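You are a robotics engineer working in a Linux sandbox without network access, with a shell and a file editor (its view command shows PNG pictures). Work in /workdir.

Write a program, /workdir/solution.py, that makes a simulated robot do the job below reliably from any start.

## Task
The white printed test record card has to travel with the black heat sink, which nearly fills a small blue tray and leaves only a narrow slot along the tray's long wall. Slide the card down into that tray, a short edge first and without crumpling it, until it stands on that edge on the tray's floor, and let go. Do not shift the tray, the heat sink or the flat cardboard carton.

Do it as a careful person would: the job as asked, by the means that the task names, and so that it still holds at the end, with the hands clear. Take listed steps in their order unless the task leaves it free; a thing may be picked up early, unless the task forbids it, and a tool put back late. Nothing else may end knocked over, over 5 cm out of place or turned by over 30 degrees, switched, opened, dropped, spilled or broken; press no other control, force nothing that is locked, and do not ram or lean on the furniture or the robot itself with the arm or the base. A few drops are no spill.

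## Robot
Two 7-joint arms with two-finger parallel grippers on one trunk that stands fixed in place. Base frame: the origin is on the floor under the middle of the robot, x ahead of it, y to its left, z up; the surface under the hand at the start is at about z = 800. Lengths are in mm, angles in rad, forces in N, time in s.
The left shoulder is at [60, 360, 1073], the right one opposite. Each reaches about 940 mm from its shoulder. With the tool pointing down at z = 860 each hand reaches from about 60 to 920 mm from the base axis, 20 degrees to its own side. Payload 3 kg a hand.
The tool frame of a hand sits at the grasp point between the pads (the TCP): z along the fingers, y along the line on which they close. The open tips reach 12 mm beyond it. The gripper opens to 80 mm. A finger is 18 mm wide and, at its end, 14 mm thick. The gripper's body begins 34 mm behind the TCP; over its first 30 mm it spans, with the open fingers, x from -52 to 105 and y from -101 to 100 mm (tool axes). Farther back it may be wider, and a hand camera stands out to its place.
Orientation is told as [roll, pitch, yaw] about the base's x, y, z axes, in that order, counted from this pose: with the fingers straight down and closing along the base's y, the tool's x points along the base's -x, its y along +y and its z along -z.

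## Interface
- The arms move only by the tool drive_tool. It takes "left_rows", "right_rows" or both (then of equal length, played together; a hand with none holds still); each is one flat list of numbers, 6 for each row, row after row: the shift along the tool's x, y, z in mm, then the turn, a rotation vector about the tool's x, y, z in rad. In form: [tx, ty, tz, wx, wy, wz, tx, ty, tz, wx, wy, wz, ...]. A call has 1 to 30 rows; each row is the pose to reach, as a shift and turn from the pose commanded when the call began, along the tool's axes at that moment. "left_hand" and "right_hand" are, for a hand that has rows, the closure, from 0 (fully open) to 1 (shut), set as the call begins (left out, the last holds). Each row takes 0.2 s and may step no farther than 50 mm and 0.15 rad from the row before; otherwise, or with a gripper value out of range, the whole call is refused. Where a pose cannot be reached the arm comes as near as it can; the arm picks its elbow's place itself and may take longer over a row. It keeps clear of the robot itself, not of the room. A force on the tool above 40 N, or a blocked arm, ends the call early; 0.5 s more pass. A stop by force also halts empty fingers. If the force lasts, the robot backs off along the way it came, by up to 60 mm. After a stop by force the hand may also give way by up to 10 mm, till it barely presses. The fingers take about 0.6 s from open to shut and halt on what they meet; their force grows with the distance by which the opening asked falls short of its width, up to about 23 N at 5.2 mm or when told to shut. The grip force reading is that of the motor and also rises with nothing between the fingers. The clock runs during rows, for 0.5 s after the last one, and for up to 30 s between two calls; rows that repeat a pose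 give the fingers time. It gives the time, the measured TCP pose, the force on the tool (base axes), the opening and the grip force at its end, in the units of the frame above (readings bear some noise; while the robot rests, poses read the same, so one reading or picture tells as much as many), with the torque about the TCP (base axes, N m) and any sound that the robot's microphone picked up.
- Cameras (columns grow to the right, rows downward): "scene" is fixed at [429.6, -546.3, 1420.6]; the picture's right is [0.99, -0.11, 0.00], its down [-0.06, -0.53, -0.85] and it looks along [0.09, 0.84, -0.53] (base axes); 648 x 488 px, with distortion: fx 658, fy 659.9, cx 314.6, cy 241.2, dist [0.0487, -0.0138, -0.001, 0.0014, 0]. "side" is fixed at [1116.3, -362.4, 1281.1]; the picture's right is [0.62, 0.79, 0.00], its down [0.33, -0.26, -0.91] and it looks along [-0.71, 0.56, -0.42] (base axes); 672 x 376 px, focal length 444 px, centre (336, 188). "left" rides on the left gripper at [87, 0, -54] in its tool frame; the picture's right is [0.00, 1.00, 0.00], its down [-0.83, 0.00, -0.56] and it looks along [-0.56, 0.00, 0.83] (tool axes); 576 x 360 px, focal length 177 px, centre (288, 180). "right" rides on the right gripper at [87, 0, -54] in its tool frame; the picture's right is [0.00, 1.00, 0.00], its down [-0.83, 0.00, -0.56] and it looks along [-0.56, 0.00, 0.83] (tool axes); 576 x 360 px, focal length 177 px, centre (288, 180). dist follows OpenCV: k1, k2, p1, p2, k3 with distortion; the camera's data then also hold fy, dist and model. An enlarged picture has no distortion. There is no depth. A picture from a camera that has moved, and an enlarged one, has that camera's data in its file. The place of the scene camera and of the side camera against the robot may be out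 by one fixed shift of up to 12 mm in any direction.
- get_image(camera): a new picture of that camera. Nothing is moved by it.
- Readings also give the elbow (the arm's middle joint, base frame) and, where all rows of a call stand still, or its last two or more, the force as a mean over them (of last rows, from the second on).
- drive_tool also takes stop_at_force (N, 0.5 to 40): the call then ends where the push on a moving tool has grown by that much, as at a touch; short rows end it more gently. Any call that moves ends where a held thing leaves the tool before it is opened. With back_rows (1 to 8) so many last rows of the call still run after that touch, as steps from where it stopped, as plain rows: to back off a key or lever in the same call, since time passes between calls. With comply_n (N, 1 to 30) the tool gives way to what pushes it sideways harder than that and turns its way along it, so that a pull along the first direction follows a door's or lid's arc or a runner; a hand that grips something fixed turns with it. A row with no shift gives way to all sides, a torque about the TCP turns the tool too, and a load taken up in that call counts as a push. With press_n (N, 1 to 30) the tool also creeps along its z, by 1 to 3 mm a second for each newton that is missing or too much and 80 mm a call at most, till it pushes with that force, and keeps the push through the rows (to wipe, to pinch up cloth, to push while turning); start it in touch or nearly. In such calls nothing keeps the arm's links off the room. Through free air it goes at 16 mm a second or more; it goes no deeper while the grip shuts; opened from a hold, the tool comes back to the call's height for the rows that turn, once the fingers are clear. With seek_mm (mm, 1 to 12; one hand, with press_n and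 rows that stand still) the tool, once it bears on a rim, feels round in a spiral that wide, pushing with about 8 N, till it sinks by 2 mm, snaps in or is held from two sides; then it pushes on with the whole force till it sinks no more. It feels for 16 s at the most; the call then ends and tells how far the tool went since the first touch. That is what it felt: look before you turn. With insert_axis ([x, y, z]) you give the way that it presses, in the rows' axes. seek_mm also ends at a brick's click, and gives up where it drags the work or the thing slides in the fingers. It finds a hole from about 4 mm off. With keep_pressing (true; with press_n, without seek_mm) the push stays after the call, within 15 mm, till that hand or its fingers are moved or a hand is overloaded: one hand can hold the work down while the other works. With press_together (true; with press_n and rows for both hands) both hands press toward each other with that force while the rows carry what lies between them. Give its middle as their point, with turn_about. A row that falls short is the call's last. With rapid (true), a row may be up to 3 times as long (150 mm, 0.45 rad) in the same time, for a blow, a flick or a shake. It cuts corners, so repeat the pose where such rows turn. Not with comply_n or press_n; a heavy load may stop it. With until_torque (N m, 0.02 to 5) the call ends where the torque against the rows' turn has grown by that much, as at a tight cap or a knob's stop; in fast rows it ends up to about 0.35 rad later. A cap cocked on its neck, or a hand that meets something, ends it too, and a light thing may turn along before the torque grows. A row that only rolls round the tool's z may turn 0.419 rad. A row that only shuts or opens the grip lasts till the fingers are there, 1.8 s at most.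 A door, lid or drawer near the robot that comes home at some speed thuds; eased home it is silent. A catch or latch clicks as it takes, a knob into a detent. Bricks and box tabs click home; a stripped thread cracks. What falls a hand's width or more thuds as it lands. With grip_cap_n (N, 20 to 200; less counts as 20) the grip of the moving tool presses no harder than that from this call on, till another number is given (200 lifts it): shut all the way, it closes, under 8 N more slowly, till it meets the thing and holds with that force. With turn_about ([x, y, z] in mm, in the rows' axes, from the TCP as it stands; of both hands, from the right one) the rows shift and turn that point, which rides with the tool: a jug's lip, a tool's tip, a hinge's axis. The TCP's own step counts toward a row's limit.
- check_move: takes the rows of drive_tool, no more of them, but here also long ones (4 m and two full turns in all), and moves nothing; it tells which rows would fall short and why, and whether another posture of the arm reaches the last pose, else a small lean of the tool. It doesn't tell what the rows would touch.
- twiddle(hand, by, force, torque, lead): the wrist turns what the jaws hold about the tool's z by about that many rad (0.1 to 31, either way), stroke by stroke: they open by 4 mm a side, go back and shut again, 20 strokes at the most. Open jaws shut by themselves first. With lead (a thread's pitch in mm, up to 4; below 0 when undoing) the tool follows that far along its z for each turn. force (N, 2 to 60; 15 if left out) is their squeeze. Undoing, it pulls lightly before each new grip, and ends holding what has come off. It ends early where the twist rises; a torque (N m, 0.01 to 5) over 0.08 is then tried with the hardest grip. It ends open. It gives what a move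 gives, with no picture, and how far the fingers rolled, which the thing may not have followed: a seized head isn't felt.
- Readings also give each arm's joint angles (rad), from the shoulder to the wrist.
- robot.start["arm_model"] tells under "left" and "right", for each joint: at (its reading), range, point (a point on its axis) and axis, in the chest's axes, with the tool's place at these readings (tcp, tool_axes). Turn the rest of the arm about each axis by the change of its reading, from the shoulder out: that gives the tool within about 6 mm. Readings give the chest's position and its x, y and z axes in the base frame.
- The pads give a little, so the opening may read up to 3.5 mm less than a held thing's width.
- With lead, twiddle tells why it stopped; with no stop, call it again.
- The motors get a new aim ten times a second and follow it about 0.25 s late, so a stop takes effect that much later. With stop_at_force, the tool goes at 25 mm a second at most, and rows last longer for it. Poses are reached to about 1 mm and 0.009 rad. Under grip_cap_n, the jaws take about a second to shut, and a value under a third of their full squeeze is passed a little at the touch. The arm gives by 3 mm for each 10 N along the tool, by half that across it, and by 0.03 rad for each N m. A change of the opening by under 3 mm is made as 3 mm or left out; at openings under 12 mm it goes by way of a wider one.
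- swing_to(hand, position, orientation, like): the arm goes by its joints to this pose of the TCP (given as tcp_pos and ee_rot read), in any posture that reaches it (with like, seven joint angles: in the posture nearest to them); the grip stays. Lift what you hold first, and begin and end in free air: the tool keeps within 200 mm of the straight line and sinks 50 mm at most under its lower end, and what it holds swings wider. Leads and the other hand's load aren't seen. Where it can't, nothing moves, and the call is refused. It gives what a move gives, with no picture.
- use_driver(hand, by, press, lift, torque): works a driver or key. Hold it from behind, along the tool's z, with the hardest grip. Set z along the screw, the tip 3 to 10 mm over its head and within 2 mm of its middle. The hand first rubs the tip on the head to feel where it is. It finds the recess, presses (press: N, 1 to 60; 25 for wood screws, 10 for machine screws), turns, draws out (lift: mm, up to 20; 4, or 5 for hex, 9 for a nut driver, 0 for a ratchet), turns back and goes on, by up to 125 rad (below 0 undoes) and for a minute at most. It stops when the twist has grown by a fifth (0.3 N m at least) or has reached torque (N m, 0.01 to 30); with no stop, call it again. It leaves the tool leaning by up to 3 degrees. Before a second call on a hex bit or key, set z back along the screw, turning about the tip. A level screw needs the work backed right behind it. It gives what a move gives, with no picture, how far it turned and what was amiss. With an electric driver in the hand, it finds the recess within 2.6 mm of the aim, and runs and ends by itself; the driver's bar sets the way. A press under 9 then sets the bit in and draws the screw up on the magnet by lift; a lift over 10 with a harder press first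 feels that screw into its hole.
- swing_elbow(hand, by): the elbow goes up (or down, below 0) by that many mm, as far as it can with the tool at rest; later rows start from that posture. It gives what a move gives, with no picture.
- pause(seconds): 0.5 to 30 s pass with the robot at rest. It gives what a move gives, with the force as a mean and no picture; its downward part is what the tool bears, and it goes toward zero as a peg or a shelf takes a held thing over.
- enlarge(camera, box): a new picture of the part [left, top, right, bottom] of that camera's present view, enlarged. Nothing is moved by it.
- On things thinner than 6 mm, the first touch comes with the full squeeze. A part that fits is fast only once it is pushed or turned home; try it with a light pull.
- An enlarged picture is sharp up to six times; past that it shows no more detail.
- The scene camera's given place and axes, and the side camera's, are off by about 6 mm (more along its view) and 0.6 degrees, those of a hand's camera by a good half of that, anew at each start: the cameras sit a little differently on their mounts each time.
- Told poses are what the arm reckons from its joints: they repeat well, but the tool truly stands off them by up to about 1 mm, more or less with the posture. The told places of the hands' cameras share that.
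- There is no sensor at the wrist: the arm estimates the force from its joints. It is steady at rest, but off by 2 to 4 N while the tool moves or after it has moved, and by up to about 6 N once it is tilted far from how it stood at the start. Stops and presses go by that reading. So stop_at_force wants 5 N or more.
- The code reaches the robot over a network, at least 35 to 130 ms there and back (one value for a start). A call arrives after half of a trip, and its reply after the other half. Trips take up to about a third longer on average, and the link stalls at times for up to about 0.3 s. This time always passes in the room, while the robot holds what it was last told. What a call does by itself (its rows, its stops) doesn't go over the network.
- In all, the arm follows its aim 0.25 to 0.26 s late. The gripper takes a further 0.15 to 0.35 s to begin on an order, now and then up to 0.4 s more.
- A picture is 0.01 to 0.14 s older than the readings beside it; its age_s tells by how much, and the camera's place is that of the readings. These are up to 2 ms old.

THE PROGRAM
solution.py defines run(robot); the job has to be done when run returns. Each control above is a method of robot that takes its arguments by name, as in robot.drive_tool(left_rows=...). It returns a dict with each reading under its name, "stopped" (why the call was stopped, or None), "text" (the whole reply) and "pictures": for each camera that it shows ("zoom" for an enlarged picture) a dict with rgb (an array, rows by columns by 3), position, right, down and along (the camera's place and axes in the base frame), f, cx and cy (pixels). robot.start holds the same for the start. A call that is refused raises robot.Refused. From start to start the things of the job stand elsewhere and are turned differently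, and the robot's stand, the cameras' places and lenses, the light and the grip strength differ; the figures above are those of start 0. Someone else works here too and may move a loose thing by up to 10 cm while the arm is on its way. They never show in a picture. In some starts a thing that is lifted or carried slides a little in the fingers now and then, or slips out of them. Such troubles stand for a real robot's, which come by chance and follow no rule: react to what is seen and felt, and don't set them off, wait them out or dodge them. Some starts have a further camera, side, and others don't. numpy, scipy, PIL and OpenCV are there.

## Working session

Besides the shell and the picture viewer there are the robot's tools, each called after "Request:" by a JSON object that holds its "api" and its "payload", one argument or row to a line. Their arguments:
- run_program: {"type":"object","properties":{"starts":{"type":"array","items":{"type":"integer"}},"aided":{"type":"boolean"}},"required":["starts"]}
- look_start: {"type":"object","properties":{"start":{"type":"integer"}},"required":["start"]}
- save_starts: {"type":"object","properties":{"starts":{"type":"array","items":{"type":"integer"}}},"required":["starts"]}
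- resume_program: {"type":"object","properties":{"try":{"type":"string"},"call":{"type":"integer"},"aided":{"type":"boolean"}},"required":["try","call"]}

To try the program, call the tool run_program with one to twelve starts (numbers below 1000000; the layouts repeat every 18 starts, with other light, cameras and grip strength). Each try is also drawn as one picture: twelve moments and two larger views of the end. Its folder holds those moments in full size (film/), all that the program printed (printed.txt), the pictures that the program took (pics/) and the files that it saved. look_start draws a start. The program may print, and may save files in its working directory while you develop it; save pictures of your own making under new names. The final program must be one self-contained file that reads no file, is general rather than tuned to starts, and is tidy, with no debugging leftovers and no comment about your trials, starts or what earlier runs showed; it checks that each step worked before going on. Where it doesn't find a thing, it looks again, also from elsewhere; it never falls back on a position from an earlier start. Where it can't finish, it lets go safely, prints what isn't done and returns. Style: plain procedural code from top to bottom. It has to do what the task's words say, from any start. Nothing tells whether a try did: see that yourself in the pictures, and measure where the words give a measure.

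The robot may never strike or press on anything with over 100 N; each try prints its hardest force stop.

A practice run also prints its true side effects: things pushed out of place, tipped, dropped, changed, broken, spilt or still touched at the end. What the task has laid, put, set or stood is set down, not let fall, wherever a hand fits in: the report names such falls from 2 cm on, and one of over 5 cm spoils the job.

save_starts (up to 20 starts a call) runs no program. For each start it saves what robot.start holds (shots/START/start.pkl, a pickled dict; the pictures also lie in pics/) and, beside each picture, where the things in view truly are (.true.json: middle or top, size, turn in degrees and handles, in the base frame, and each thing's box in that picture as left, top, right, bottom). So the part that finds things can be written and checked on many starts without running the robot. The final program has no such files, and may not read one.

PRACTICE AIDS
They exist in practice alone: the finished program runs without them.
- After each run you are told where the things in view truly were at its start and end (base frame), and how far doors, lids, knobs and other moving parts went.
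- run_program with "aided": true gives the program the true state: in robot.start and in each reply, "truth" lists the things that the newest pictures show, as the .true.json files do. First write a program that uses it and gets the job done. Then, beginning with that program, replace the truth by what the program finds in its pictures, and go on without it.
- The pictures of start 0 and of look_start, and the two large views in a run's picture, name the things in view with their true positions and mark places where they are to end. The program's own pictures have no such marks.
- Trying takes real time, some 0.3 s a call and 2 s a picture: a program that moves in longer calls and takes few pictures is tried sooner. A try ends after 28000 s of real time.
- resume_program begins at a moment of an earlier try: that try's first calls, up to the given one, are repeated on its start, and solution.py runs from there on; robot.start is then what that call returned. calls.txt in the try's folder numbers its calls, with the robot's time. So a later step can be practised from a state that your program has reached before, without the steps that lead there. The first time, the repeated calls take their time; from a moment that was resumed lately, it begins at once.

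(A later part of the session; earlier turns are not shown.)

```bash
cd /workdir && cat src/g_insert.py src/h_run.py src/z_dev.py build.sh mont.py
```

```text
# ---------------------------------------------------------------- standing the card in the slot

def watch_slot(robot, bench, tray):
    """Put the left hand's camera aslant behind the tray, where it sees the rim and the card's face. Gives its view."""
    target = np.r_[tray[:2] - 30 * heading(tray[2] + np.pi / 2), BENCH_Z + RIM_HEIGHT + 50]
    eye = target + np.r_[300 * heading(bench["edge"][2] + 0.75 * np.pi), 110]
    travel(robot, "left", viewing_pose("left", eye, target), 80)
    return take_picture(robot, "left")


def standing_frame(rim, aside, height, lean):
    """The frame of a card whose foot is `aside` of the rim's middle and `height` over the tray's
    floor, and which leans toward the heat sink. Its y is the one that the right hand can give it."""
    origin, axes = rim
    down = -axes @ [0, np.sin(lean), np.cos(lean)]
    across = axes[:, 0] * np.sign(axes[:2, 0] @ heading(hand_pose("right")[5]))
    foot = origin + axes @ [0, aside, FLOOR_HEIGHT - RIM_HEIGHT + height]
    return foot - CARD[0] / 2 * down, np.stack([down, across, np.cross(down, across)], axis=1)


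def held_frame(hold):
    """The card's frame, from its frame in the right tool's axes."""
    pose = hand_pose("right")
    return pose[:3] + tool_axes(pose) @ hold[0], tool_axes(pose) @ hold[1]


def pose_for(hold, frame):
    """The right hand's pose that gives the held card that frame."""
    axes = frame[1] @ hold[1].T
    return unwound("right", np.r_[frame[0] - axes @ hold[0], Rotation.from_matrix(axes @ FINGERS_DOWN).as_euler("xyz")])


def slot_picture(robot, view, tray, card_frame):
    """A close picture of the tray's rim and of the room that the card is expected in."""
    corners = card_frame[0] + outline(CARD + 50, 500)[0] @ card_frame[1][:, :2].T
    return close_up(robot, "left", view, np.r_[rim_corners(tray, 15), corners])


def see_hold(picture, hold, reach, swing, hidden=0.0):
    """The card's frame in the right tool's axes as the picture has it, or None where it is not in the fingers."""
    frame, support = fit_upright_card(picture, held_frame(hold), reach, swing, hidden)
    pose = hand_pose("right")
    seen = (frame[0] - pose[:3]) @ tool_axes(pose), tool_axes(pose).T @ frame[1]
    return seen if support > 0.45 and abs(seen[0][1]) < 14 else None


def foot_error(frame, goal):
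    """How far the corners of the card's lower edge are from where they should be."""
    corners = np.array([[1, -1, 0], [1, 1, 0]]) * np.r_[CARD / 2, 0]
    return np.linalg.norm(frame[0] - goal[0] + corners @ (frame[1] - goal[1]).T, axis=1).max()


def lower_into_slot(robot, view, tray, sink_face, hold):
    """Line the card up over the slot and lower it till its foot is at the tray's floor.

    Rim and card come from the same camera at rest, so that its errors cancel. Gives "down", or
    what is amiss: "tray" (not where it was), "lost" (the card) or "blocked".
    """
    depth = RIM_HEIGHT - FLOOR_HEIGHT
    entry = (sink_face - TRAY_INSIDE[1] / 2) / 2 - 1
    for _ in range(6):
        picture = slot_picture(robot, view, tray, held_frame(hold))
        rim, hold = fit_tray(picture, tray), see_hold(picture, hold, 45, 0.6)
        if rim is None or hold is None:
            return "tray" if rim is None else "lost"
        goal = standing_frame(rim, entry, depth + 14, 0)
        if foot_error(held_frame(hold), goal) < 3:
            break
        pose = pose_for(hold, goal)
        if drive(robot, "right", [raised(pose, max(hand_pose("right")[2] - pose[2], 0)), pose], step=10, turn=0.06):
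            return "blocked"
    else:
        return "blocked"
    for aside, height, lean in ((entry, 25, 0), (sink_face - 4.5, 7, 0.045), (sink_face - 4.5, 1.5, 0.045)):
        stopped = drive(robot, "right", [pose_for(hold, standing_frame(rim, aside, height, lean))], step=5, stop_at_force=6)
        picture = slot_picture(robot, view, tray, held_frame(hold))
        hold = see_hold(picture, hold, 20, 0.2, hidden=depth + 12 - height)
        if hold is None:
            return "lost"
        if foot_error(held_frame(hold), standing_frame(rim, sink_face - 4.5, 1.0, 0.045)) < 3:
            return "down"
        if stopped:
            break
    return "blocked"


def let_go(robot):
    pose = hand_pose("right")
    drive(robot, "right", [pose], gap=70, rest=6)
    drive(robot, "right", [raised(pose, 70)], step=15)


def stands_in_slot(robot, view, tray, sink_face):
    """Whether the left camera sees the card stand on the tray's floor, leaning on either side of the slot."""
    picture = slot_picture(robot, view, tray, standing_frame(level_frame(tray, BENCH_Z + RIM_HEIGHT), sink_face, 0, 0))
    rim = fit_tray(picture, tray)
    if rim is None:
        return False
    wall, depth = -TRAY_INSIDE[1] / 2, RIM_HEIGHT - FLOOR_HEIGHT
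    for aside in np.linspace(sink_face - 1, wall + 1, 8):
        for lean in (np.arctan2(sink_face - aside, SINK_HEIGHT - FLOOR_HEIGHT), np.arctan2(wall - aside, depth)):
            expected = standing_frame(rim, aside, 0, lean)
            frame, support = fit_upright_card(picture, expected, 10, 0.025, hidden=depth + 10)
            off = np.abs((frame[0] - expected[0]) @ expected[1])
            if support > 0.7 and off[0] < 4 and off[1] < 11:
                return True
    return False


def place_card(robot, bench, tray, sink_face, card):
    """Take the card from the bench's edge and stand it in the slot. Gives whether it stands there, and the tray's place."""
    view = watch_slot(robot, bench, tray)
    if not take_card(robot, bench, card):
        return False, tray
    hold = np.array([0, 0, CARD[0] / 2 - GRIP_DEPTH]), np.array([[0.0, -1, 0], [0, 0, -1], [1, 0, 0]])
    way = rising_way(bench, card)
    outcome = "lost"
    try:
        drive(robot, "right", way[:1], step=10)
        if carry(robot, way[1:-1]):
            for _ in range(4):
                rim = level_frame(tray, BENCH_Z + RIM_HEIGHT)
                over = pose_for(hold, standing_frame(rim, sink_face - 9, RIM_HEIGHT - FLOOR_HEIGHT + 28, 0))
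                now = hand_pose("right")
                if not carry(robot, [np.r_[now[:2], over[2], 0, now[4:]], over]):
                    outcome = "lost"
                    break
                outcome = lower_into_slot(robot, view, tray, sink_face, hold)
                if outcome != "blocked":
                    break
    finally:
        pass
    print("OUTCOME", outcome)
    if outcome == "down":
        let_go(robot)
    elif outcome == "lost":
        let_go(robot)
    else:
        lay_back(robot, bench, card)
    return stands_in_slot(robot, view, tray, sink_face), tray


def run(robot):
    readings.update(robot.start)
    try:
        bench, tray, guess = survey(robot)
        for _ in range(4):
            tray, sink_face = measure_tray(robot, bench, tray)
            travel(robot, "left", PARKED["left"])
            bench, card = bring_card_to_edge(robot, bench, tray, guess)
            done, tray = place_card(robot, bench, tray, sink_face, card)
            if done:
                print("The card stands in the slot.")
                break
            guess = card[:2]
        else:
            print("Not done: the card does not stand in the slot.")
    except (Unfinished, robot.Refused) as trouble:
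        print("Not done:", trouble)
    for hand in ("left", "right"):
        travel(robot, hand, PARKED[hand])


U=np.array([1,-1,0])/2**.5; V=np.array([1,1,0])/2**.5
def tr(name,r):
    for t in r.get('truth',[]):
        if t['name']==name: return t
def show(tag,h='right'):
    r=readings; p=hand_pose(h)
    print(tag,h[0],'t=%.1f'%r['clock'],'uvz %.1f %.1f %.1f'%(p[:3]@U,p[:3]@V,p[2]),np.round(p[3:],3),'F',r[h+'_contact_force'],'gap',r[h+'_finger_gap'],'q',np.round(r[h+'_joint angles'],2).tolist(),(r['stopped'] or '')[:110])
_drive=drive
def drive(robot,hand,waypoints,**kw):
    r=_drive(robot,hand,waypoints,**kw)
    e=hand_pose(hand)-waypoints[-1]
    show('  drive e%.1f/%.3f'%(np.linalg.norm(e[:3]),np.abs(e[3:]).max()),hand)
    extra=[l for l in readings['text'].split('\n') if not l.startswith(('left_','right_','chest','clock','right joints','left joints','stopped'))]
    if extra: print('     TEXT',extra)
    return r
class Spy:
    def __init__(s,r): s.r=r; s.last=r.start; s.n=0
    def __getattr__(s,k):
        f=getattr(s.r,k)
        if k not in ('get_image','enlarge'): return f
        def g(**kw):
            o=f(**kw); s.last=o; c=tr('test record card',o)
            if c: print('    [%s %s] true card uvz %.0f %.0f %.0f yaw %.0f tilt %.0f z %s'%(k,kw['camera'],np.array(c['centre'])@U,np.array(c['centre'])@V,c['centre'][2],c['yaw'],c['tilt'],c['foot_top_z']))
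            return o
        return g
_fl=fit_lying_card
def fit_lying_card(p,g):
    c=_fl(p,g); print('    lying card',None if c is None else 'uv %.1f %.1f yaw %.1f'%(c[:2]@U[:2],c[:2]@V[:2],np.degrees(c[2]))); return c
_re=refine_edge
def refine_edge(p,b,a):
    n=_re(p,b,a); print('    edge v %.1f ang %.2f'%(from_bench(n,[a,0])@V[:2],np.degrees(n['edge'][2])),'KEPT' if n is b else ''); return n
_pd=plan_drag
def plan_drag(b,t,r,tall):
    o=_pd(b,t,r,tall); print('    drag',o[0],o[1],np.round(o[2],2),o[3],len(r),'tall',len(tall)); return o
_fc=find_clutter
def find_clutter(*a):
    o=_fc(*a); print('    clutter',len(o[0]),len(o[1]),[(int(p@U[:2]),int(p@V[:2])) for p in o[0][::max(1,len(o[0])//6)]]); return o
uvz=lambda p: '%.1f %.1f %.1f'%(p@U,p@V,p[2])
_ft=fit_tray
def fit_tray(p,g):
    f=_ft(p,g); print('    tray',None if f is None else uvz(f[0])+' yaw %.2f'%np.degrees(frame_place(f)[2])); return f
_fs=fit_sink
def fit_sink(p,g):
    f=_fs(p,g); print('    sink',f); return f
_fu=fit_upright_card
def fit_upright_card(p,g,reach,swing,hidden=0.0):
    f,s=_fu(p,g,reach,swing,hidden)
    if swing>0.03 or s>0.6: print('    upright',uvz(f[0]),'rot %.1f lean %.1f'%(np.degrees(f[1][:,0]@U),-np.degrees(np.arcsin(f[1][:,0]@V))),'support %.2f'%s)
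    return f,s
_sb=spot_bench
def spot_bench(p):
    b=_sb(p); print('    bench',b and ('%.1f %.2f'%(b['edge'][:2]@V[:2],np.degrees(b['edge'][2])),b['left'],b['right'])); return b
_run=run
def run(robot):
    t=tr('small blue tray',robot.start)
    if t: print('true tray',uvz(np.array(t['centre'])))
    _run(Spy(robot))
    print('\n'*1+'.'*10)
#!/bin/bash
cd /workdir
F="src/a_head.py src/b_pic.py src/c_find.py src/d_move.py src/e0_survey.py src/e_drag.py src/f_grasp.py src/g_insert.py src/h_run.py"
if [ "$1" = dev ]; then cat $F src/z_dev.py > solution.py; else cat $F | python3 -c "import sys; print(sys.stdin.read().rstrip())" > solution.py; fi
python3 -m py_compile solution.py
import sys,glob
from dev import *
run=sys.argv[1]; pat=sys.argv[2:] 
n=3
if pat and pat[0].startswith('n='): n=int(pat[0][2:]); pat=pat[1:]
sc=1
if pat and pat[0].startswith('s='): sc=float(pat[0][2:]); pat=pat[1:]
d=glob.glob(f'runs/{run}_*')[0]
fs=[]
for p in pat or ['*']: fs+=sorted(glob.glob(f'{d}/pics/{p}.png'))
ims=[]
for f in fs:
    im=np.array(Image.open(f).convert('RGB'))
    if sc!=1: im=cv2.resize(im,None,fx=sc,fy=sc,interpolation=cv2.INTER_AREA)
    cv2.putText(im,f.split('/')[-1][:-4],(3,14),0,.5,(255,0,0),1); ims.append(im)
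montage(ims,n,'pics/o.png'); print(len(fs))
```

Request:
{"api": "run_program", "payload": {
  "starts": [0,16,14],
  "aided": true
}}

```text
start 0: the program ran to its end; ended at 102 s after 55 calls; force stops 0; side effects: none; picture: runs/008_start0/film.png
truly, at the start (base frame, mm): test record card middle [682.0, 21.0, 800.0], turned 64.0 degrees; small box top [483.0, 200.0, 862.0], turned -45.0 degrees; heat sink middle [488.0, 205.0, 885.0], turned -45.0 degrees; small blue tray middle [483.0, 200.0, 885.0], turned -45.0 degrees; flat carton middle [481.0, 198.0, 829.0], turned -45.0 degrees; parts bin middle [813.0, 467.0, 863.0], turned -45.0 degrees
truly, at the end (base frame, mm): test record card middle [467.0, 186.0, 936.0], turned -135.0 degrees; small box top [483.0, 200.0, 862.0], turned -45.0 degrees; heat sink middle [488.0, 205.0, 885.0], turned -45.0 degrees; small blue tray middle [483.0, 200.0, 885.0], turned -45.0 degrees; flat carton middle [481.0, 198.0, 829.0], turned -45.0 degrees
1.38, -1.57] 
  drive e1.5/0.005 r t=76.4 uvz 480.7 486.6 977.3 [ 0.117  0.    -0.768] F [0.1, 0.0, 1.3] gap 0.0 q [0.7, 0.58, -0.22, 1.53, 0.19, 0.94, 1.18] 
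  drive e0.9/0.003 r t=81.4 uvz 202.4 453.6 1070.3 [-0.001 -0.002 -0.789] F [0.3, 0.8, 0.4] gap 0.0 q [1.02, 0.39, -0.12, 1.54, 0.04, 1.22, 1.69] 
    [enlarge left] true card uvz 199 453 1017 yaw -48 tilt 90 z [943.0, 1092.0]
    tray 198.3 487.2 917.1 yaw -45.09
    upright 197.4 456.7 1021.1 rot 0.9 lean 0.1 support 0.95
  drive e0.9/0.003 r t=83.3 uvz 203.2 452.0 1054.4 [-0.003  0.016 -0.788] F [-0.4, -0.3, 1.0] gap 0.0 q [1.01, 0.39, -0.11, 1.57, 0.06, 1.18, 1.67] 
    [enlarge left] true card uvz 199 452 1001 yaw 150 tilt 90 z [927.0, 1076.0]
    tray 198.3 487.2 917.1 yaw -45.02
    upright 197.7 455.4 1005.4 rot -0.1 lean 0.2 support 0.93
  drive e0.6/0.003 r t=86.2 uvz 203.7 451.9 1014.6 [-0.003  0.016 -0.788] F [0.7, -0.1, 0.9] gap 0.0 q [1.01, 0.42, -0.11, 1.63, 0.07, 1.09, 1.67] 
    [enlarge left] true card uvz 200 452 962 yaw 149 tilt 90 z [887.0, 1036.0]
    upright 198.4 455.3 965.7 rot -0.0 lean 0.2 support 0.90
  drive e0.5/0.008 r t=88.1 uvz 203.4 462.2 997.5 [-0.04   0.012 -0.778] F [-0.1, -0.2, 0.1] gap 0.0 q [1.0, 0.5, -0.1, 1.56, 0.07, 1.13, 1.66] 
    [enlarge left] true card uvz 199 460 945 yaw -142 tilt 92 z [870.0, 1019.0]
    upright 198.5 463.7 948.8 rot 0.2 lean 2.3 support 0.88
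  drive e0.4/0.004 r t=89.3 uvz 203.7 462.2 991.1 [-0.045  0.019 -0.787] F [0.2, 0.8, 0.7] gap 0.0 q [1.0, 0.5, -0.1, 1.56, 0.08, 1.12, 1.66] 
    [enlarge left] true card uvz 199 460 938 yaw -151 tilt 93 z [863.0, 1013.0]
    upright 198.3 463.6 942.2 rot -0.2 lean 2.6 support 0.84
OUTCOME down
  drive e0.1/0.000 r t=92.1 uvz 203.8 462.3 991.1 [-0.045  0.019 -0.787] F [0.2, 1.1, 0.8] gap 70.2 q [1.0, 0.5, -0.1, 1.56, 0.08, 1.12, 1.66] 
  drive e0.2/0.002 r t=93.7 uvz 203.8 462.2 1060.9 [-0.045  0.017 -0.788] F [-0.1, -0.1, 0.1] gap 70.2 q [1.0, 0.45, -0.1, 1.46, 0.07, 1.27, 1.67] 
    [enlarge left] true card uvz 199 462 936 yaw -135 tilt 95 z [862.0, 1010.0]
    tray 197.9 487.3 917.4 yaw -45.19
    upright 199.6 465.3 938.3 rot -0.2 lean 1.2 support 0.71
The card stands in the slot.
  drive e0.7/0.002 l t=98.5 uvz -21.4 586.8 1129.3 [ 0.002  0.002 -0.   ] F [-0.3, -2.3, 0.5] gap 80.1 q [-0.14, -0.67, -0.06, 2.54, -0.04, 1.27, -0.17] 
  drive e1.7/0.005 r t=101.7 uvz 564.8 140.5 1131.1 [ 0.005  0.003 -0.   ] F [0.7, 0.4, 0.2] gap 70.2 q [0.71, -0.41, -0.51, 2.29, -0.2, 1.23, 0.31] 

..........

start 16: the program ran to its end; ended at 150 s after 75 calls; force stops 0; side effects: none; picture: runs/008_start16/film.png
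truly, at the start (base frame, mm): test record card middle [914.0, -129.0, 800.0], turned -45.0 degrees; small box top [686.0, 121.0, 862.0], turned -45.0 degrees; heat sink middle [691.0, 126.0, 885.0], turned -45.0 degrees; small blue tray middle [686.0, 121.0, 885.0], turned -45.0 degrees; flat carton middle [684.0, 118.0, 829.0], turned -45.0 degrees
truly, at the end (base frame, mm): test record card middle [677.0, 108.0, 932.0], turned 45.0 degrees; small box top [686.0, 121.0, 862.0], turned -45.0 degrees
1, 1.01] 
     TEXT ['right hand out of reach, approached as far as the arm can: row 13 (row 13: the arm is stretched; short by 4.0 mm and 0.035 rad)']
  drive e1.0/0.006 r t=129.8 uvz 397.9 544.3 1070.4 [-0.003  0.    -0.77 ] F [1.2, -0.7, 2.4] gap 0.0 q [0.8, 0.83, -0.3, 0.84, 0.22, 1.5, 1.35] 
    [enlarge left] true card uvz 396 544 1013 yaw -29 tilt 90 z [939.0, 1088.0]
    tray 398.9 579.4 913.1 yaw -44.31
    upright 395.5 555.1 1015.0 rot -1.1 lean 0.2 support 0.92
  drive e0.5/0.005 r t=131.7 uvz 400.7 536.9 1056.1 [ 0.    -0.018 -0.778] F [0.2, -1.1, 2.4] gap 0.0 q [0.86, 0.77, -0.37, 1.0, 0.24, 1.41, 1.33] 
    [enlarge left] true card uvz 401 537 999 yaw 149 tilt 90 z [924.0, 1073.0]
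    tray 399.9 578.9 912.5 yaw -44.10
    upright 399.7 547.6 1000.5 rot 0.0 lean -0.0 support 0.92
  drive e1.0/0.000 r t=134.6 uvz 400.9 536.8 1016.5 [ 0.    -0.017 -0.77 ] F [1.0, -0.8, 2.3] gap 0.0 q [0.87, 0.78, -0.36, 1.09, 0.24, 1.31, 1.32] 
    [enlarge left] true card uvz 401 537 959 yaw 143 tilt 90 z [885.0, 1034.0]
    upright 399.8 547.4 961.1 rot 0.1 lean -0.0 support 0.84
  drive e1.1/0.002 r t=136.2 uvz 400.9 547.2 1000.3 [-0.047 -0.016 -0.768] F [-0.2, -1.5, 2.9] gap 0.0 q [0.83, 0.9, -0.35, 0.91, 0.25, 1.41, 1.33] 
    [enlarge left] true card uvz 402 544 943 yaw 53 tilt 93 z [869.0, 1017.0]
    upright 399.5 555.2 944.6 rot 0.0 lean 2.7 support 0.91
  drive e0.8/0.004 r t=137.5 uvz 402.3 546.6 993.6 [-0.049 -0.014 -0.77 ] F [0.9, -0.9, 3.2] gap 0.0 q [0.83, 0.9, -0.34, 0.93, 0.25, 1.4, 1.33] 
    [enlarge left] true card uvz 402 544 936 yaw 52 tilt 93 z [862.0, 1011.0]
    upright 400.5 554.5 938.2 rot -0.1 lean 2.8 support 0.88
OUTCOME down
  drive e0.1/0.002 r t=140.3 uvz 402.3 546.5 993.6 [-0.047 -0.014 -0.77 ] F [0.9, -0.9, 3.0] gap 69.9 q [0.83, 0.9, -0.34, 0.93, 0.25, 1.4, 1.33] 
  drive e0.8/0.002 r t=141.9 uvz 401.9 546.9 1063.0 [-0.047 -0.016 -0.77 ] F [0.3, -1.0, 0.6] gap 69.9 q [0.78, 0.95, -0.33, 0.65, 0.24, 1.62, 1.35] 
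    [enlarge left] true card uvz 402 555 932 yaw 45 tilt 109 z [862.0, 1002.0]
    tray 399.2 579.3 912.9 yaw -43.71
    upright 402.7 563.1 931.0 rot -4.1 lean 16.2 support 0.73
The card stands in the slot.
  drive e2.5/0.005 l t=147.2 uvz -21.2 588.2 1132.1 [0.002 0.005 0.   ] F [0.4, -0.9, 1.5] gap 79.9 q [-0.06, -0.67, -0.12, 2.53, -0.08, 1.28, -0.13] 
  drive e1.0/0.005 r t=150.3 uvz 566.2 141.8 1130.8 [ 0.001 -0.005  0.002] F [-0.3, -0.3, 1.6] gap 69.9 q [0.74, -0.42, -0.53, 2.29, -0.22, 1.22, 0.32] 

..........

start 14: the program ran to its end; ended at 149 s after 70 calls; force stops 0; side effects: none; picture: runs/008_start14/film.png
truly, at the start (base frame, mm): test record card middle [684.0, 257.0, 800.0], turned 103.0 degrees; small box top [494.0, 190.0, 862.0], turned -45.0 degrees; heat sink middle [499.0, 195.0, 885.0], turned -45.0 degrees; small blue tray middle [494.0, 190.0, 885.0], turned -45.0 degrees; flat carton middle [491.0, 187.0, 829.0], turned -45.0 degrees; steel pin middle [880.0, 81.0, 804.0], turned -45.0 degrees
truly, at the end (base frame, mm): test record card middle [484.0, 178.0, 932.0], turned -135.0 degrees; small box top [494.0, 190.0, 862.0], turned -45.0 degrees; heat sink middle [499.0, 195.0, 885.0], turned -45.0 degrees; small blue tray middle [494.0, 190.0, 885.0], turned -45.0 degrees; flat carton middle [491.0, 187.0, 829.0], turned -45.0 degrees
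0.796] F [0.1, 1.2, 1.0] gap 0.0 q [0.75, 0.57, -0.3, 1.55, 0.24, 0.94, 1.17] 
  drive e0.4/0.007 r t=127.2 uvz 215.3 454.3 1070.2 [-0.007 -0.004 -0.789] F [-0.2, 0.2, -1.5] gap 0.0 q [1.07, 0.39, -0.2, 1.54, 0.08, 1.23, 1.65] 
    [enlarge left] true card uvz 214 455 1012 yaw 156 tilt 90 z [937.0, 1087.0]
    tray 217.3 484.7 910.5 yaw -44.75
    upright 216.3 456.1 1010.8 rot -0.6 lean 0.4 support 0.93
  drive e0.2/0.004 r t=129.2 uvz 215.6 450.6 1057.9 [ 0.002 -0.011 -0.78 ] F [-0.9, 0.6, 1.5] gap 0.0 q [1.07, 0.39, -0.19, 1.59, 0.07, 1.18, 1.65] 
    [enlarge left] true card uvz 215 451 999 yaw 96 tilt 90 z [925.0, 1074.0]
    tray 217.8 484.5 910.2 yaw -44.57
    upright 216.6 453.3 998.4 rot -0.2 lean -0.1 support 0.92
  drive e0.7/0.006 r t=132.3 uvz 216.2 450.1 1018.2 [ 0.002 -0.009 -0.78 ] F [0.3, 0.4, 0.8] gap 0.0 q [1.07, 0.41, -0.19, 1.65, 0.07, 1.09, 1.64] 
    [enlarge left] true card uvz 216 450 960 yaw 96 tilt 90 z [886.0, 1034.0]
    upright 217.2 452.8 959.4 rot -0.2 lean -0.1 support 0.86
  drive e0.8/0.006 r t=134.2 uvz 217.3 460.8 1000.6 [-0.045 -0.019 -0.771] F [-0.5, 1.3, 2.2] gap 0.0 q [1.06, 0.49, -0.18, 1.56, 0.08, 1.14, 1.63] 
    [enlarge left] true card uvz 218 458 942 yaw -127 tilt 92 z [868.0, 1016.0]
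    upright 218.5 460.7 941.8 rot 0.4 lean 2.6 support 0.89
  drive e0.6/0.003 r t=135.5 uvz 217.6 461.0 994.1 [-0.044 -0.012 -0.78 ] F [0.4, 0.1, 2.4] gap 0.0 q [1.05, 0.5, -0.18, 1.57, 0.09, 1.13, 1.63] 
    [enlarge left] true card uvz 217 459 936 yaw -139 tilt 92 z [862.0, 1010.0]
    upright 218.3 460.9 935.6 rot -0.1 lean 2.5 support 0.85
OUTCOME down
  drive e0.1/0.001 r t=138.5 uvz 217.5 460.9 994.2 [-0.044 -0.011 -0.78 ] F [0.4, 0.0, 2.5] gap 69.8 q [1.05, 0.5, -0.18, 1.57, 0.09, 1.13, 1.63] 
  drive e0.8/0.001 r t=140.1 uvz 217.2 460.3 1063.8 [-0.044 -0.011 -0.78 ] F [-0.5, 1.1, -2.0] gap 69.8 q [1.05, 0.44, -0.18, 1.47, 0.07, 1.28, 1.64] 
    [enlarge left] true card uvz 216 468 932 yaw -135 tilt 109 z [862.0, 1002.0]
    tray 216.9 484.8 910.9 yaw -44.74
    upright 220.9 468.4 928.6 rot -0.7 lean 16.1 support 0.70
    upright 218.5 470.3 931.4 rot -0.3 lean 18.4 support 1.00
The card stands in the slot.
  drive e0.9/0.004 l t=145.5 uvz -21.5 587.3 1130.8 [ 0.    -0.004 -0.003] F [0.0, -0.5, -1.5] gap 79.9 q [-0.14, -0.67, -0.05, 2.54, -0.03, 1.27, -0.18] 
  drive e0.8/0.002 r t=148.8 uvz 565.6 142.1 1130.4 [ 0.    -0.002  0.   ] F [-0.2, 1.3, 0.7] gap 69.8 q [0.8, -0.43, -0.58, 2.28, -0.24, 1.23, 0.34] 

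..........
```

View /workdir/runs/008_start16/film.png

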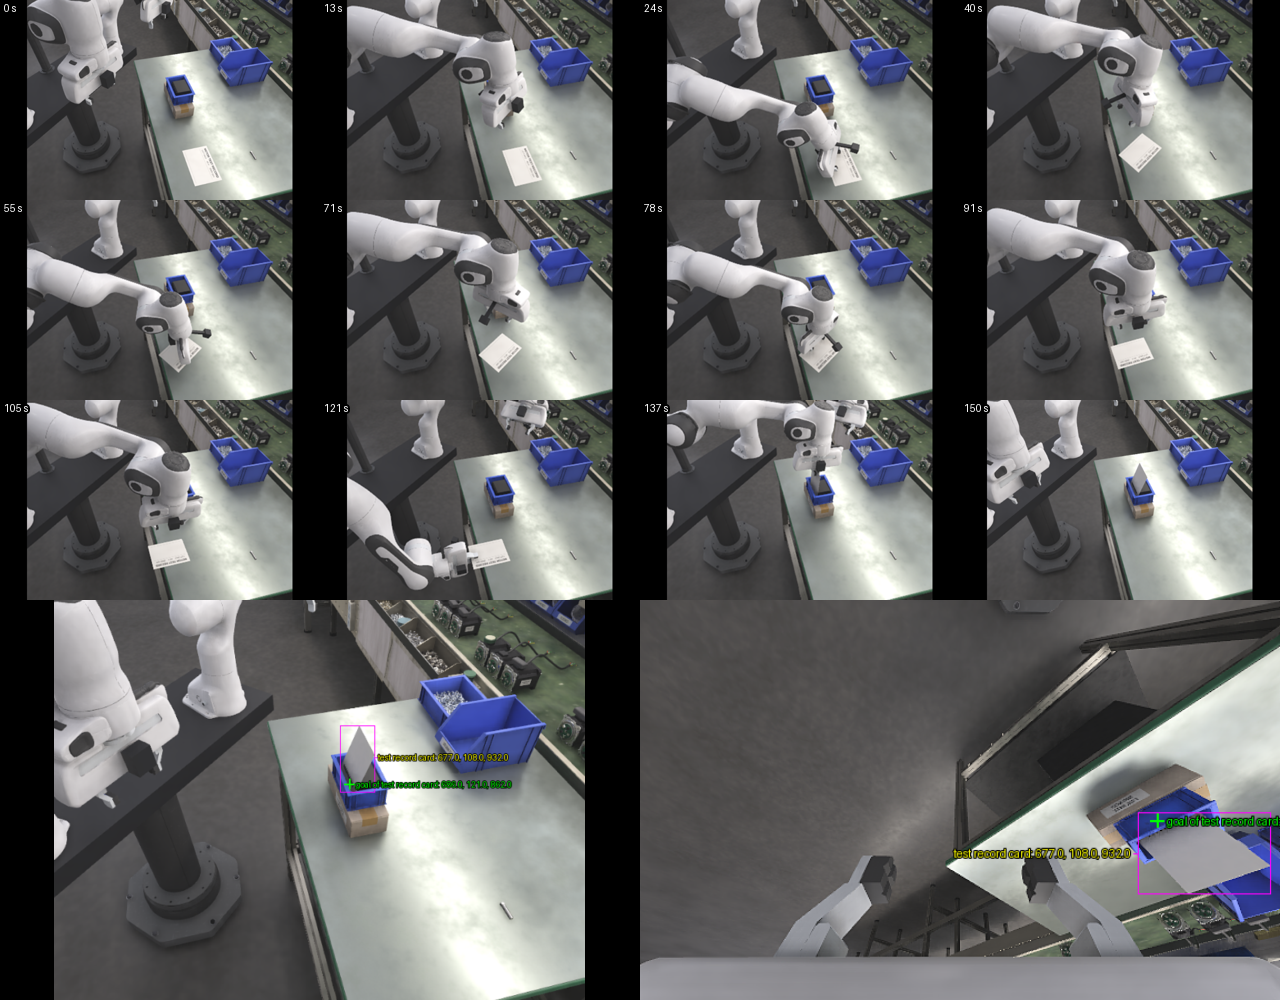

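```bash
cd /workdir && cut -c1-190 runs/008_start16/printed.txt | head -100
```

```text
true tray 399.5 570.6 885.0
    bench ('412.9 -44.75', np.float64(-309.0), np.float64(601.0))
  drive e0.7/0.004 l t=7.3 uvz 407.4 572.5 1050.9 [ 0.002  0.087 -0.782] F [2.1, -0.8, 0.0] gap 79.9 q [0.24, 0.48, 0.17, 1.44, -0.12, 1.31, -0.35] 
    [get_image left] true card uvz 738 555 800 yaw -45 tilt 0 z [800.0, 800.0]
    [enlarge left] true card uvz 738 555 800 yaw -45 tilt 0 z [800.0, 800.0]
    tray 397.1 576.7 916.3 yaw -44.47
    sink 7.365609632567023
  drive e1.6/0.007 l t=10.7 uvz -22.3 586.5 1128.8 [-0.007 -0.007  0.   ] F [1.0, -1.8, 0.8] gap 79.9 q [-0.1, -0.68, -0.09, 2.55, -0.05, 1.26, -0.16] 
  drive e0.5/0.003 r t=13.0 uvz 664.0 510.3 1019.2 [ 0.003 -0.249 -0.126] F [1.4, -1.6, 1.1] gap 79.9 q [0.29, 0.82, 0.07, 1.04, -0.18, 1.06, 0.53] 
    [get_image right] true card uvz 738 555 800 yaw -45 tilt 0 z [800.0, 800.0]
    lying card uv 739.0 557.0 yaw -45.5
    edge v 417.0 ang -44.99 
    clutter 11 0 [(735, 763), (728, 770), (749, 763), (742, 770), (735, 777), (763, 763), (756, 770), (770, 770), (657, 1110), (735, 1187), (742, 1195)]
    drag right 62.0 [-18.   -18.     4.19   0.48] 21 28 tall 0
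  drive e2.1/0.005 r t=23.1 uvz 722.5 540.6 846.8 [0.005 0.481 3.398] F [1.8, 0.3, 1.6] gap 62.2 q [0.01, 1.22, 0.47, 0.95, -0.66, 0.6, -2.84] 
    [get_image right] true card uvz 738 555 800 yaw -45 tilt 0 z [800.0, 800.0]
    lying card uv 736.0 556.2 yaw -45.3
  drive e1.1/0.002 r t=24.3 uvz 721.5 540.4 821.9 [2.000e-03 4.800e-01 3.396e+00] F [2.0, 0.5, 1.8] gap 62.2 q [0.02, 1.27, 0.46, 0.91, -0.66, 0.58, -2.85] 
  drive e9.1/0.004 r t=25.7 uvz 722.0 540.9 816.0 [-0.004  0.478  3.394] F [1.3, -0.9, 3.5] gap 62.2 q [0.03, 1.29, 0.46, 0.89, -0.66, 0.58, -2.86] stopped in row 4 (right hand): the force o
    [get_image right] true card uvz 739 556 800 yaw -45 tilt 0 z [800.0, 800.0]
    lying card uv 736.7 557.5 yaw -45.3
  drive e0.9/0.009 r t=27.2 uvz 722.1 539.9 815.5 [0.    0.489 3.394] F [-1.0, -2.0, 16.5] gap 61.8 q [0.03, 1.28, 0.45, 0.91, -0.67, 0.56, -2.84] 
  drive e1.7/0.012 r t=34.5 uvz 640.4 504.4 815.7 [0.    0.476 2.18 ] F [-2.1, -1.9, 18.2] gap 62.2 q [0.42, 1.12, 0.0, 1.0, -0.56, 1.0, -1.45] 
  drive e11.0/0.009 r t=35.8 uvz 640.1 502.7 834.8 [0.009 0.475 2.175] F [0.9, -1.2, 0.1] gap 62.2 q [0.42, 1.08, 0.0, 1.02, -0.56, 1.03, -1.46] 
  drive e1.4/0.002 r t=43.2 uvz 637.7 484.1 996.1 [ 0.002  0.    -0.463] F [0.9, -1.8, 1.5] gap 79.9 q [0.42, 0.87, -0.16, 0.94, 0.13, 1.33, 0.74] 
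    [get_image right] true card uvz 665 495 800 yaw -103 tilt 0 z [800.0, 800.0]
    lying card uv 665.5 496.3 yaw 77.0
    edge v 415.9 ang -44.96 
    clutter 8 0 [(742, 756), (735, 763), (728, 770), (742, 770), (636, 1103), (643, 1110), (692, 1103), (685, 1110)]
    drag right 62.0 [18.    0.    2.36  0.25] 11 11 tall 0
  drive e0.8/0.002 r t=53.5 uvz 657.7 515.7 844.4 [0.    0.248 3.698] F [1.7, 0.9, 0.3] gap 62.2 q [0.04, 1.08, 0.44, 1.13, -0.44, 0.78, -3.2] 
    [get_image right] true card uvz 665 495 800 yaw -103 tilt 0 z [800.0, 800.0]
    lying card uv 663.0 495.5 yaw 77.0
  drive e1.3/0.002 r t=54.6 uvz 658.2 516.3 822.8 [0.    0.248 3.698] F [0.2, -0.9, 2.9] gap 62.2 q [0.04, 1.12, 0.44, 1.1, -0.45, 0.76, -3.2] 
  drive e8.9/0.002 r t=56.0 uvz 657.6 516.0 815.2 [0.    0.248 3.698] F [0.6, -1.4, 3.7] gap 62.2 q [0.05, 1.13, 0.43, 1.1, -0.45, 0.75, -3.2] stopped in row 4 (right hand): the force on the
    [get_image right] true card uvz 664 496 800 yaw -103 tilt 0 z [800.0, 800.0]
    lying card None
  drive e1.0/0.003 r t=57.4 uvz 657.0 515.3 845.5 [2.000e-03 2.510e-01 3.698e+00] F [1.3, -0.6, 0.8] gap 62.2 q [0.03, 1.07, 0.44, 1.14, -0.44, 0.78, -3.2] 
  drive e1.0/0.004 r t=66.8 uvz 631.0 480.9 999.6 [-0.002 -0.054 -0.353] F [1.1, -0.6, 0.9] gap 79.9 q [0.42, 0.79, -0.12, 1.09, 0.06, 1.23, 0.67] 
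    [get_image right] true card uvz 664 496 800 yaw -103 tilt 0 z [800.0, 800.0]
    lying card uv 665.6 496.8 yaw 77.0
    edge v 416.0 ang -44.96 
    clutter 4 0 [(636, 1103), (643, 1110), (692, 1103), (685, 1110)]
    drag right 62.0 [18.   36.    1.57  0.  ] 10 11 tall 0
  drive e1.4/0.003 r t=75.3 uvz 625.2 493.0 844.1 [-2.000e-03  2.000e-03  2.918e+00] F [0.3, -1.0, 0.9] gap 62.2 q [0.14, 1.07, 0.35, 1.03, -0.35, 1.09, -2.43] 
    [get_image right] true card uvz 664 496 800 yaw -103 tilt 0 z [800.0, 800.0]
    lying card uv 661.4 495.5 yaw 77.0
  drive e1.0/0.003 r t=76.4 uvz 624.9 493.0 819.9 [0.    0.    2.918] F [0.8, 0.7, 2.2] gap 62.2 q [0.15, 1.11, 0.35, 1.02, -0.35, 1.06, -2.43] 
  drive e8.6/0.002 r t=77.8 uvz 626.1 493.6 813.3 [0.    0.    2.917] F [0.1, 0.0, 1.6] gap 62.2 q [0.15, 1.12, 0.34, 1.0, -0.36, 1.06, -2.43] stopped in row 4 (right hand): the force on the
    [get_image right] true card uvz 666 496 800 yaw -103 tilt 0 z [800.0, 800.0]
    lying card uv 662.4 496.4 yaw 77.0
  drive e0.9/0.007 r t=79.3 uvz 625.9 493.7 813.0 [0.    0.005 2.908] F [-2.6, -2.1, 16.4] gap 62.2 q [0.16, 1.12, 0.34, 1.01, -0.36, 1.06, -2.42] 
  drive e2.7/0.005 r t=82.7 uvz 627.1 478.5 812.9 [-4.000e-03 -2.000e-03  2.362e+00] F [4.5, 3.2, 15.3] gap 61.0 q [0.17, 1.04, 0.26, 1.14, -0.27, 0.99, -1.91] 
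  drive e11.0/0.006 r t=83.9 uvz 625.2 475.2 832.6 [ 2.00e-03 -5.00e-03  2.36e+00] F [0.6, 0.3, -0.1] gap 62.2 q [0.16, 1.0, 0.27, 1.17, -0.26, 1.01, -1.91] 
  drive e1.0/0.006 r t=91.5 uvz 658.2 457.9 988.7 [-0.004  0.084 -0.791] F [1.0, -0.5, 2.0] gap 79.9 q [0.35, 0.84, -0.14, 1.0, 0.18, 1.35, 1.0] 
    [get_image right] true card uvz 661 460 800 yaw -131 tilt 0 z [800.0, 800.0]
    lying card uv 661.7 460.0 yaw 49.1
    edge v 415.2 ang -44.94 
    clutter 8 0 [(742, 756), (735, 763), (756, 756), (749, 763), (742, 770), (763, 763), (756, 770), (770, 770)]
    drag right 62.0 [18.    0.   -0.79  0.  ] 4 4 tall 0
  drive e1.2/0.007 r t=95.3 uvz 659.6 478.9 842.9 [ 0.    -0.002  0.079] F [2.6, -0.3, 1.4] gap 62.2 q [0.32, 1.04, -0.03, 1.02, 0.03, 1.07, 0.21] 
    [get_image right] true card uvz 661 460 800 yaw -131 tilt 0 z [800.0, 800.0]
    lying card uv 661.4 462.1 yaw 49.1
  drive e0.6/0.003 r t=96.5 uvz 660.6 477.4 820.7 [ 0.    -0.003  0.07 ] F [0.1, -0.1, 2.0] gap 62.2 q [0.32, 1.08, -0.03, 1.02, 0.03, 1.04, 0.22] 
  drive e8.3/0.004 r t=98.1 uvz 661.0 477.9 813.0 [0.    0.    0.068] F [0.8, -0.3, 2.7] gap 62.2 q [0.32, 1.1, -0.03, 1.0, 0.03, 1.04, 0.22] stopped in row 5 (right hand): the force on the 
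    [get_image right] true card uvz 662 461 800 yaw -131 tilt 0 z [800.0, 800.0]
    lying card uv 662.7 463.1 yaw 48.9
  drive e1.6/0.002 r t=99.6 uvz 661.2 479.3 813.1 [ 0.002 -0.002  0.073] F [-2.4, -1.8, 16.5] gap 62.2 q [0.32, 1.11, -0.03, 0.98, 0.03, 1.04, 0.22] 
  drive e2.6/0.009 r t=101.0 uvz 661.7 465.7 812.8 [ 0.    -0.009  0.005] F [5.8, 2.9, 16.8] gap 61.8 q [0.32, 1.04, -0.04, 1.12, 0.04, 0.98, 0.27] 
  drive e11.5/0.009 r t=102.2 uvz 661.7 462.7 831.7 [-0.002  0.     0.   ] F [1.8, 1.1, -0.1] gap 62.2 q [0.32, 1.0, -0.04, 1.13, 0.04, 1.01, 0.27] 
  drive e1.0/0.008 r t=105.3 uvz 658.2 444.8 989.1 [ 0.     0.091 -0.783] F [1.7, 0.3, 2.0] gap 79.9 q [0.35, 0.78, -0.13, 1.11, 0.18, 1.31, 0.98] 
    [get_image right] true card uvz 661 446 800 yaw -135 tilt 0 z [800.0, 800.0]
    lying card uv 661.8 446.3 yaw 45.3
    edge v 414.9 ang -44.94 
  drive e0.6/0.007 l t=110.7 uvz 255.0 688.0 1096.8 [ 0.007 -0.801 -1.576] F [0.3, -1.6, -0.4] gap 79.9 q [0.4, 0.26, -0.6, 1.8, 0.94, 1.43, -2.06] 
    [get_image left] true card uvz 661 446 800 yaw -135 tilt 0 z [800.0, 800.0]
  drive e0.7/0.003 r t=114.5 uvz 662.7 334.9 890.3 [ 1.574 -0.002 -0.778] F [1.0, -0.4, 2.1] gap 40.0 q [-0.34, 0.63, 0.35, 2.1, 2.2, 1.14, -1.35] 
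    [get_image right] true card uvz 661 446 800 yaw -135 tilt 0 z [800.0, 800.0]
    lying card uv 662.0 450.4 yaw 45.4
  drive e1.1/0.006 r t=116.0 uvz 661.4 334.7 799.5 [ 1.565 -0.002 -0.785] F [0.7, -0.2, 3.3] gap 40.0 q [-0.3, 0.86, 0.3, 1.98, 2.19, 1.19, -1.45] 
  drive e0.4/0.004 r t=118.8 uvz 662.1 390.7 799.9 [ 1.573 -0.002 -0.777] F [0.3, 0.4, 4.0] gap 40.0 q [-0.23, 0.94, 0.32, 1.82, 2.22, 1.12, -1.42] 
  drive e1.0/0.003 r t=120.6 uvz 662.4 390.3 800.9 [ 1.569  0.003 -0.784] F [0.6, -0.9, 3.1] gap 0.0 q [-0.23, 0.94, 0.32, 1.82, 2.23, 1.11, -1.42] 
  drive e0.8/0.007 r t=121.8 uvz 661.6 390.3 824.4 [ 1.567  0.007 -0.784] F [0.4, -0.2, 2.2] gap 0.0 q [-0.24, 0.87, 0.34, 1.86, 2.24, 1.09, -1.4] 
  drive e4.9/0.038 r t=125.2 uvz 660.0 530.2 975.8 [ 0.15  -0.006 -0.779] F [0.1, -1.1, 1.9] gap 0.0 q [0.42, 1.12, -0.31, 0.6, 0.35, 1.31, 1.01] 
     TEXT ['right hand out of reach, approached as far as the arm can: row 13 (row 13: the arm is stretched; short by 4.0 mm and 0.035 rad)']
  drive e1.0/0.006 r t=129.8 uvz 397.9 544.3 1070.4 [-0.003  0.    -0.77 ] F [1.2, -0.7, 2.4] gap 0.0 q [0.8, 0.83, -0.3, 0.84, 0.22, 1.5, 1.35] 
    [enlarge left] true card uvz 396 544 1013 yaw -29 tilt 90 z [939.0, 1088.0]
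    tray 398.9 579.4 913.1 yaw -44.31
    upright 395.5 555.1 1015.0 rot -1.1 lean 0.2 support 0.92
  drive e0.5/0.005 r t=131.7 uvz 400.7 536.9 1056.1 [ 0.    -0.018 -0.778] F [0.2, -1.1, 2.4] gap 0.0 q [0.86, 0.77, -0.37, 1.0, 0.24, 1.41, 1.33] 
    [enlarge left] true card uvz 401 537 999 yaw 149 tilt 90 z [924.0, 1073.0]
    tray 399.9 578.9 912.5 yaw -44.10
    upright 399.7 547.6 1000.5 rot 0.0 lean -0.0 support 0.92
  drive e1.0/0.000 r t=134.6 uvz 400.9 536.8 1016.5 [ 0.    -0.017 -0.77 ] F [1.0, -0.8, 2.3] gap 0.0 q [0.87, 0.78, -0.36, 1.09, 0.24, 1.31, 1.32] 
    [enlarge left] true card uvz 401 537 959 yaw 143 tilt 90 z [885.0, 1034.0]
    upright 399.8 547.4 961.1 rot 0.1 lean -0.0 support 0.84
  drive e1.1/0.002 r t=136.2 uvz 400.9 547.2 1000.3 [-0.047 -0.016 -0.768] F [-0.2, -1.5, 2.9] gap 0.0 q [0.83, 0.9, -0.35, 0.91, 0.25, 1.41, 1.33] 
    [enlarge left] true card uvz 402 544 943 yaw 53 tilt 93 z [869.0, 1017.0]
    upright 399.5 555.2 944.6 rot 0.0 lean 2.7 support 0.91
  drive e0.8/0.004 r t=137.5 uvz 402.3 546.6 993.6 [-0.049 -0.014 -0.77 ] F [0.9, -0.9, 3.2] gap 0.0 q [0.83, 0.9, -0.34, 0.93, 0.25, 1.4, 1.33] 
```

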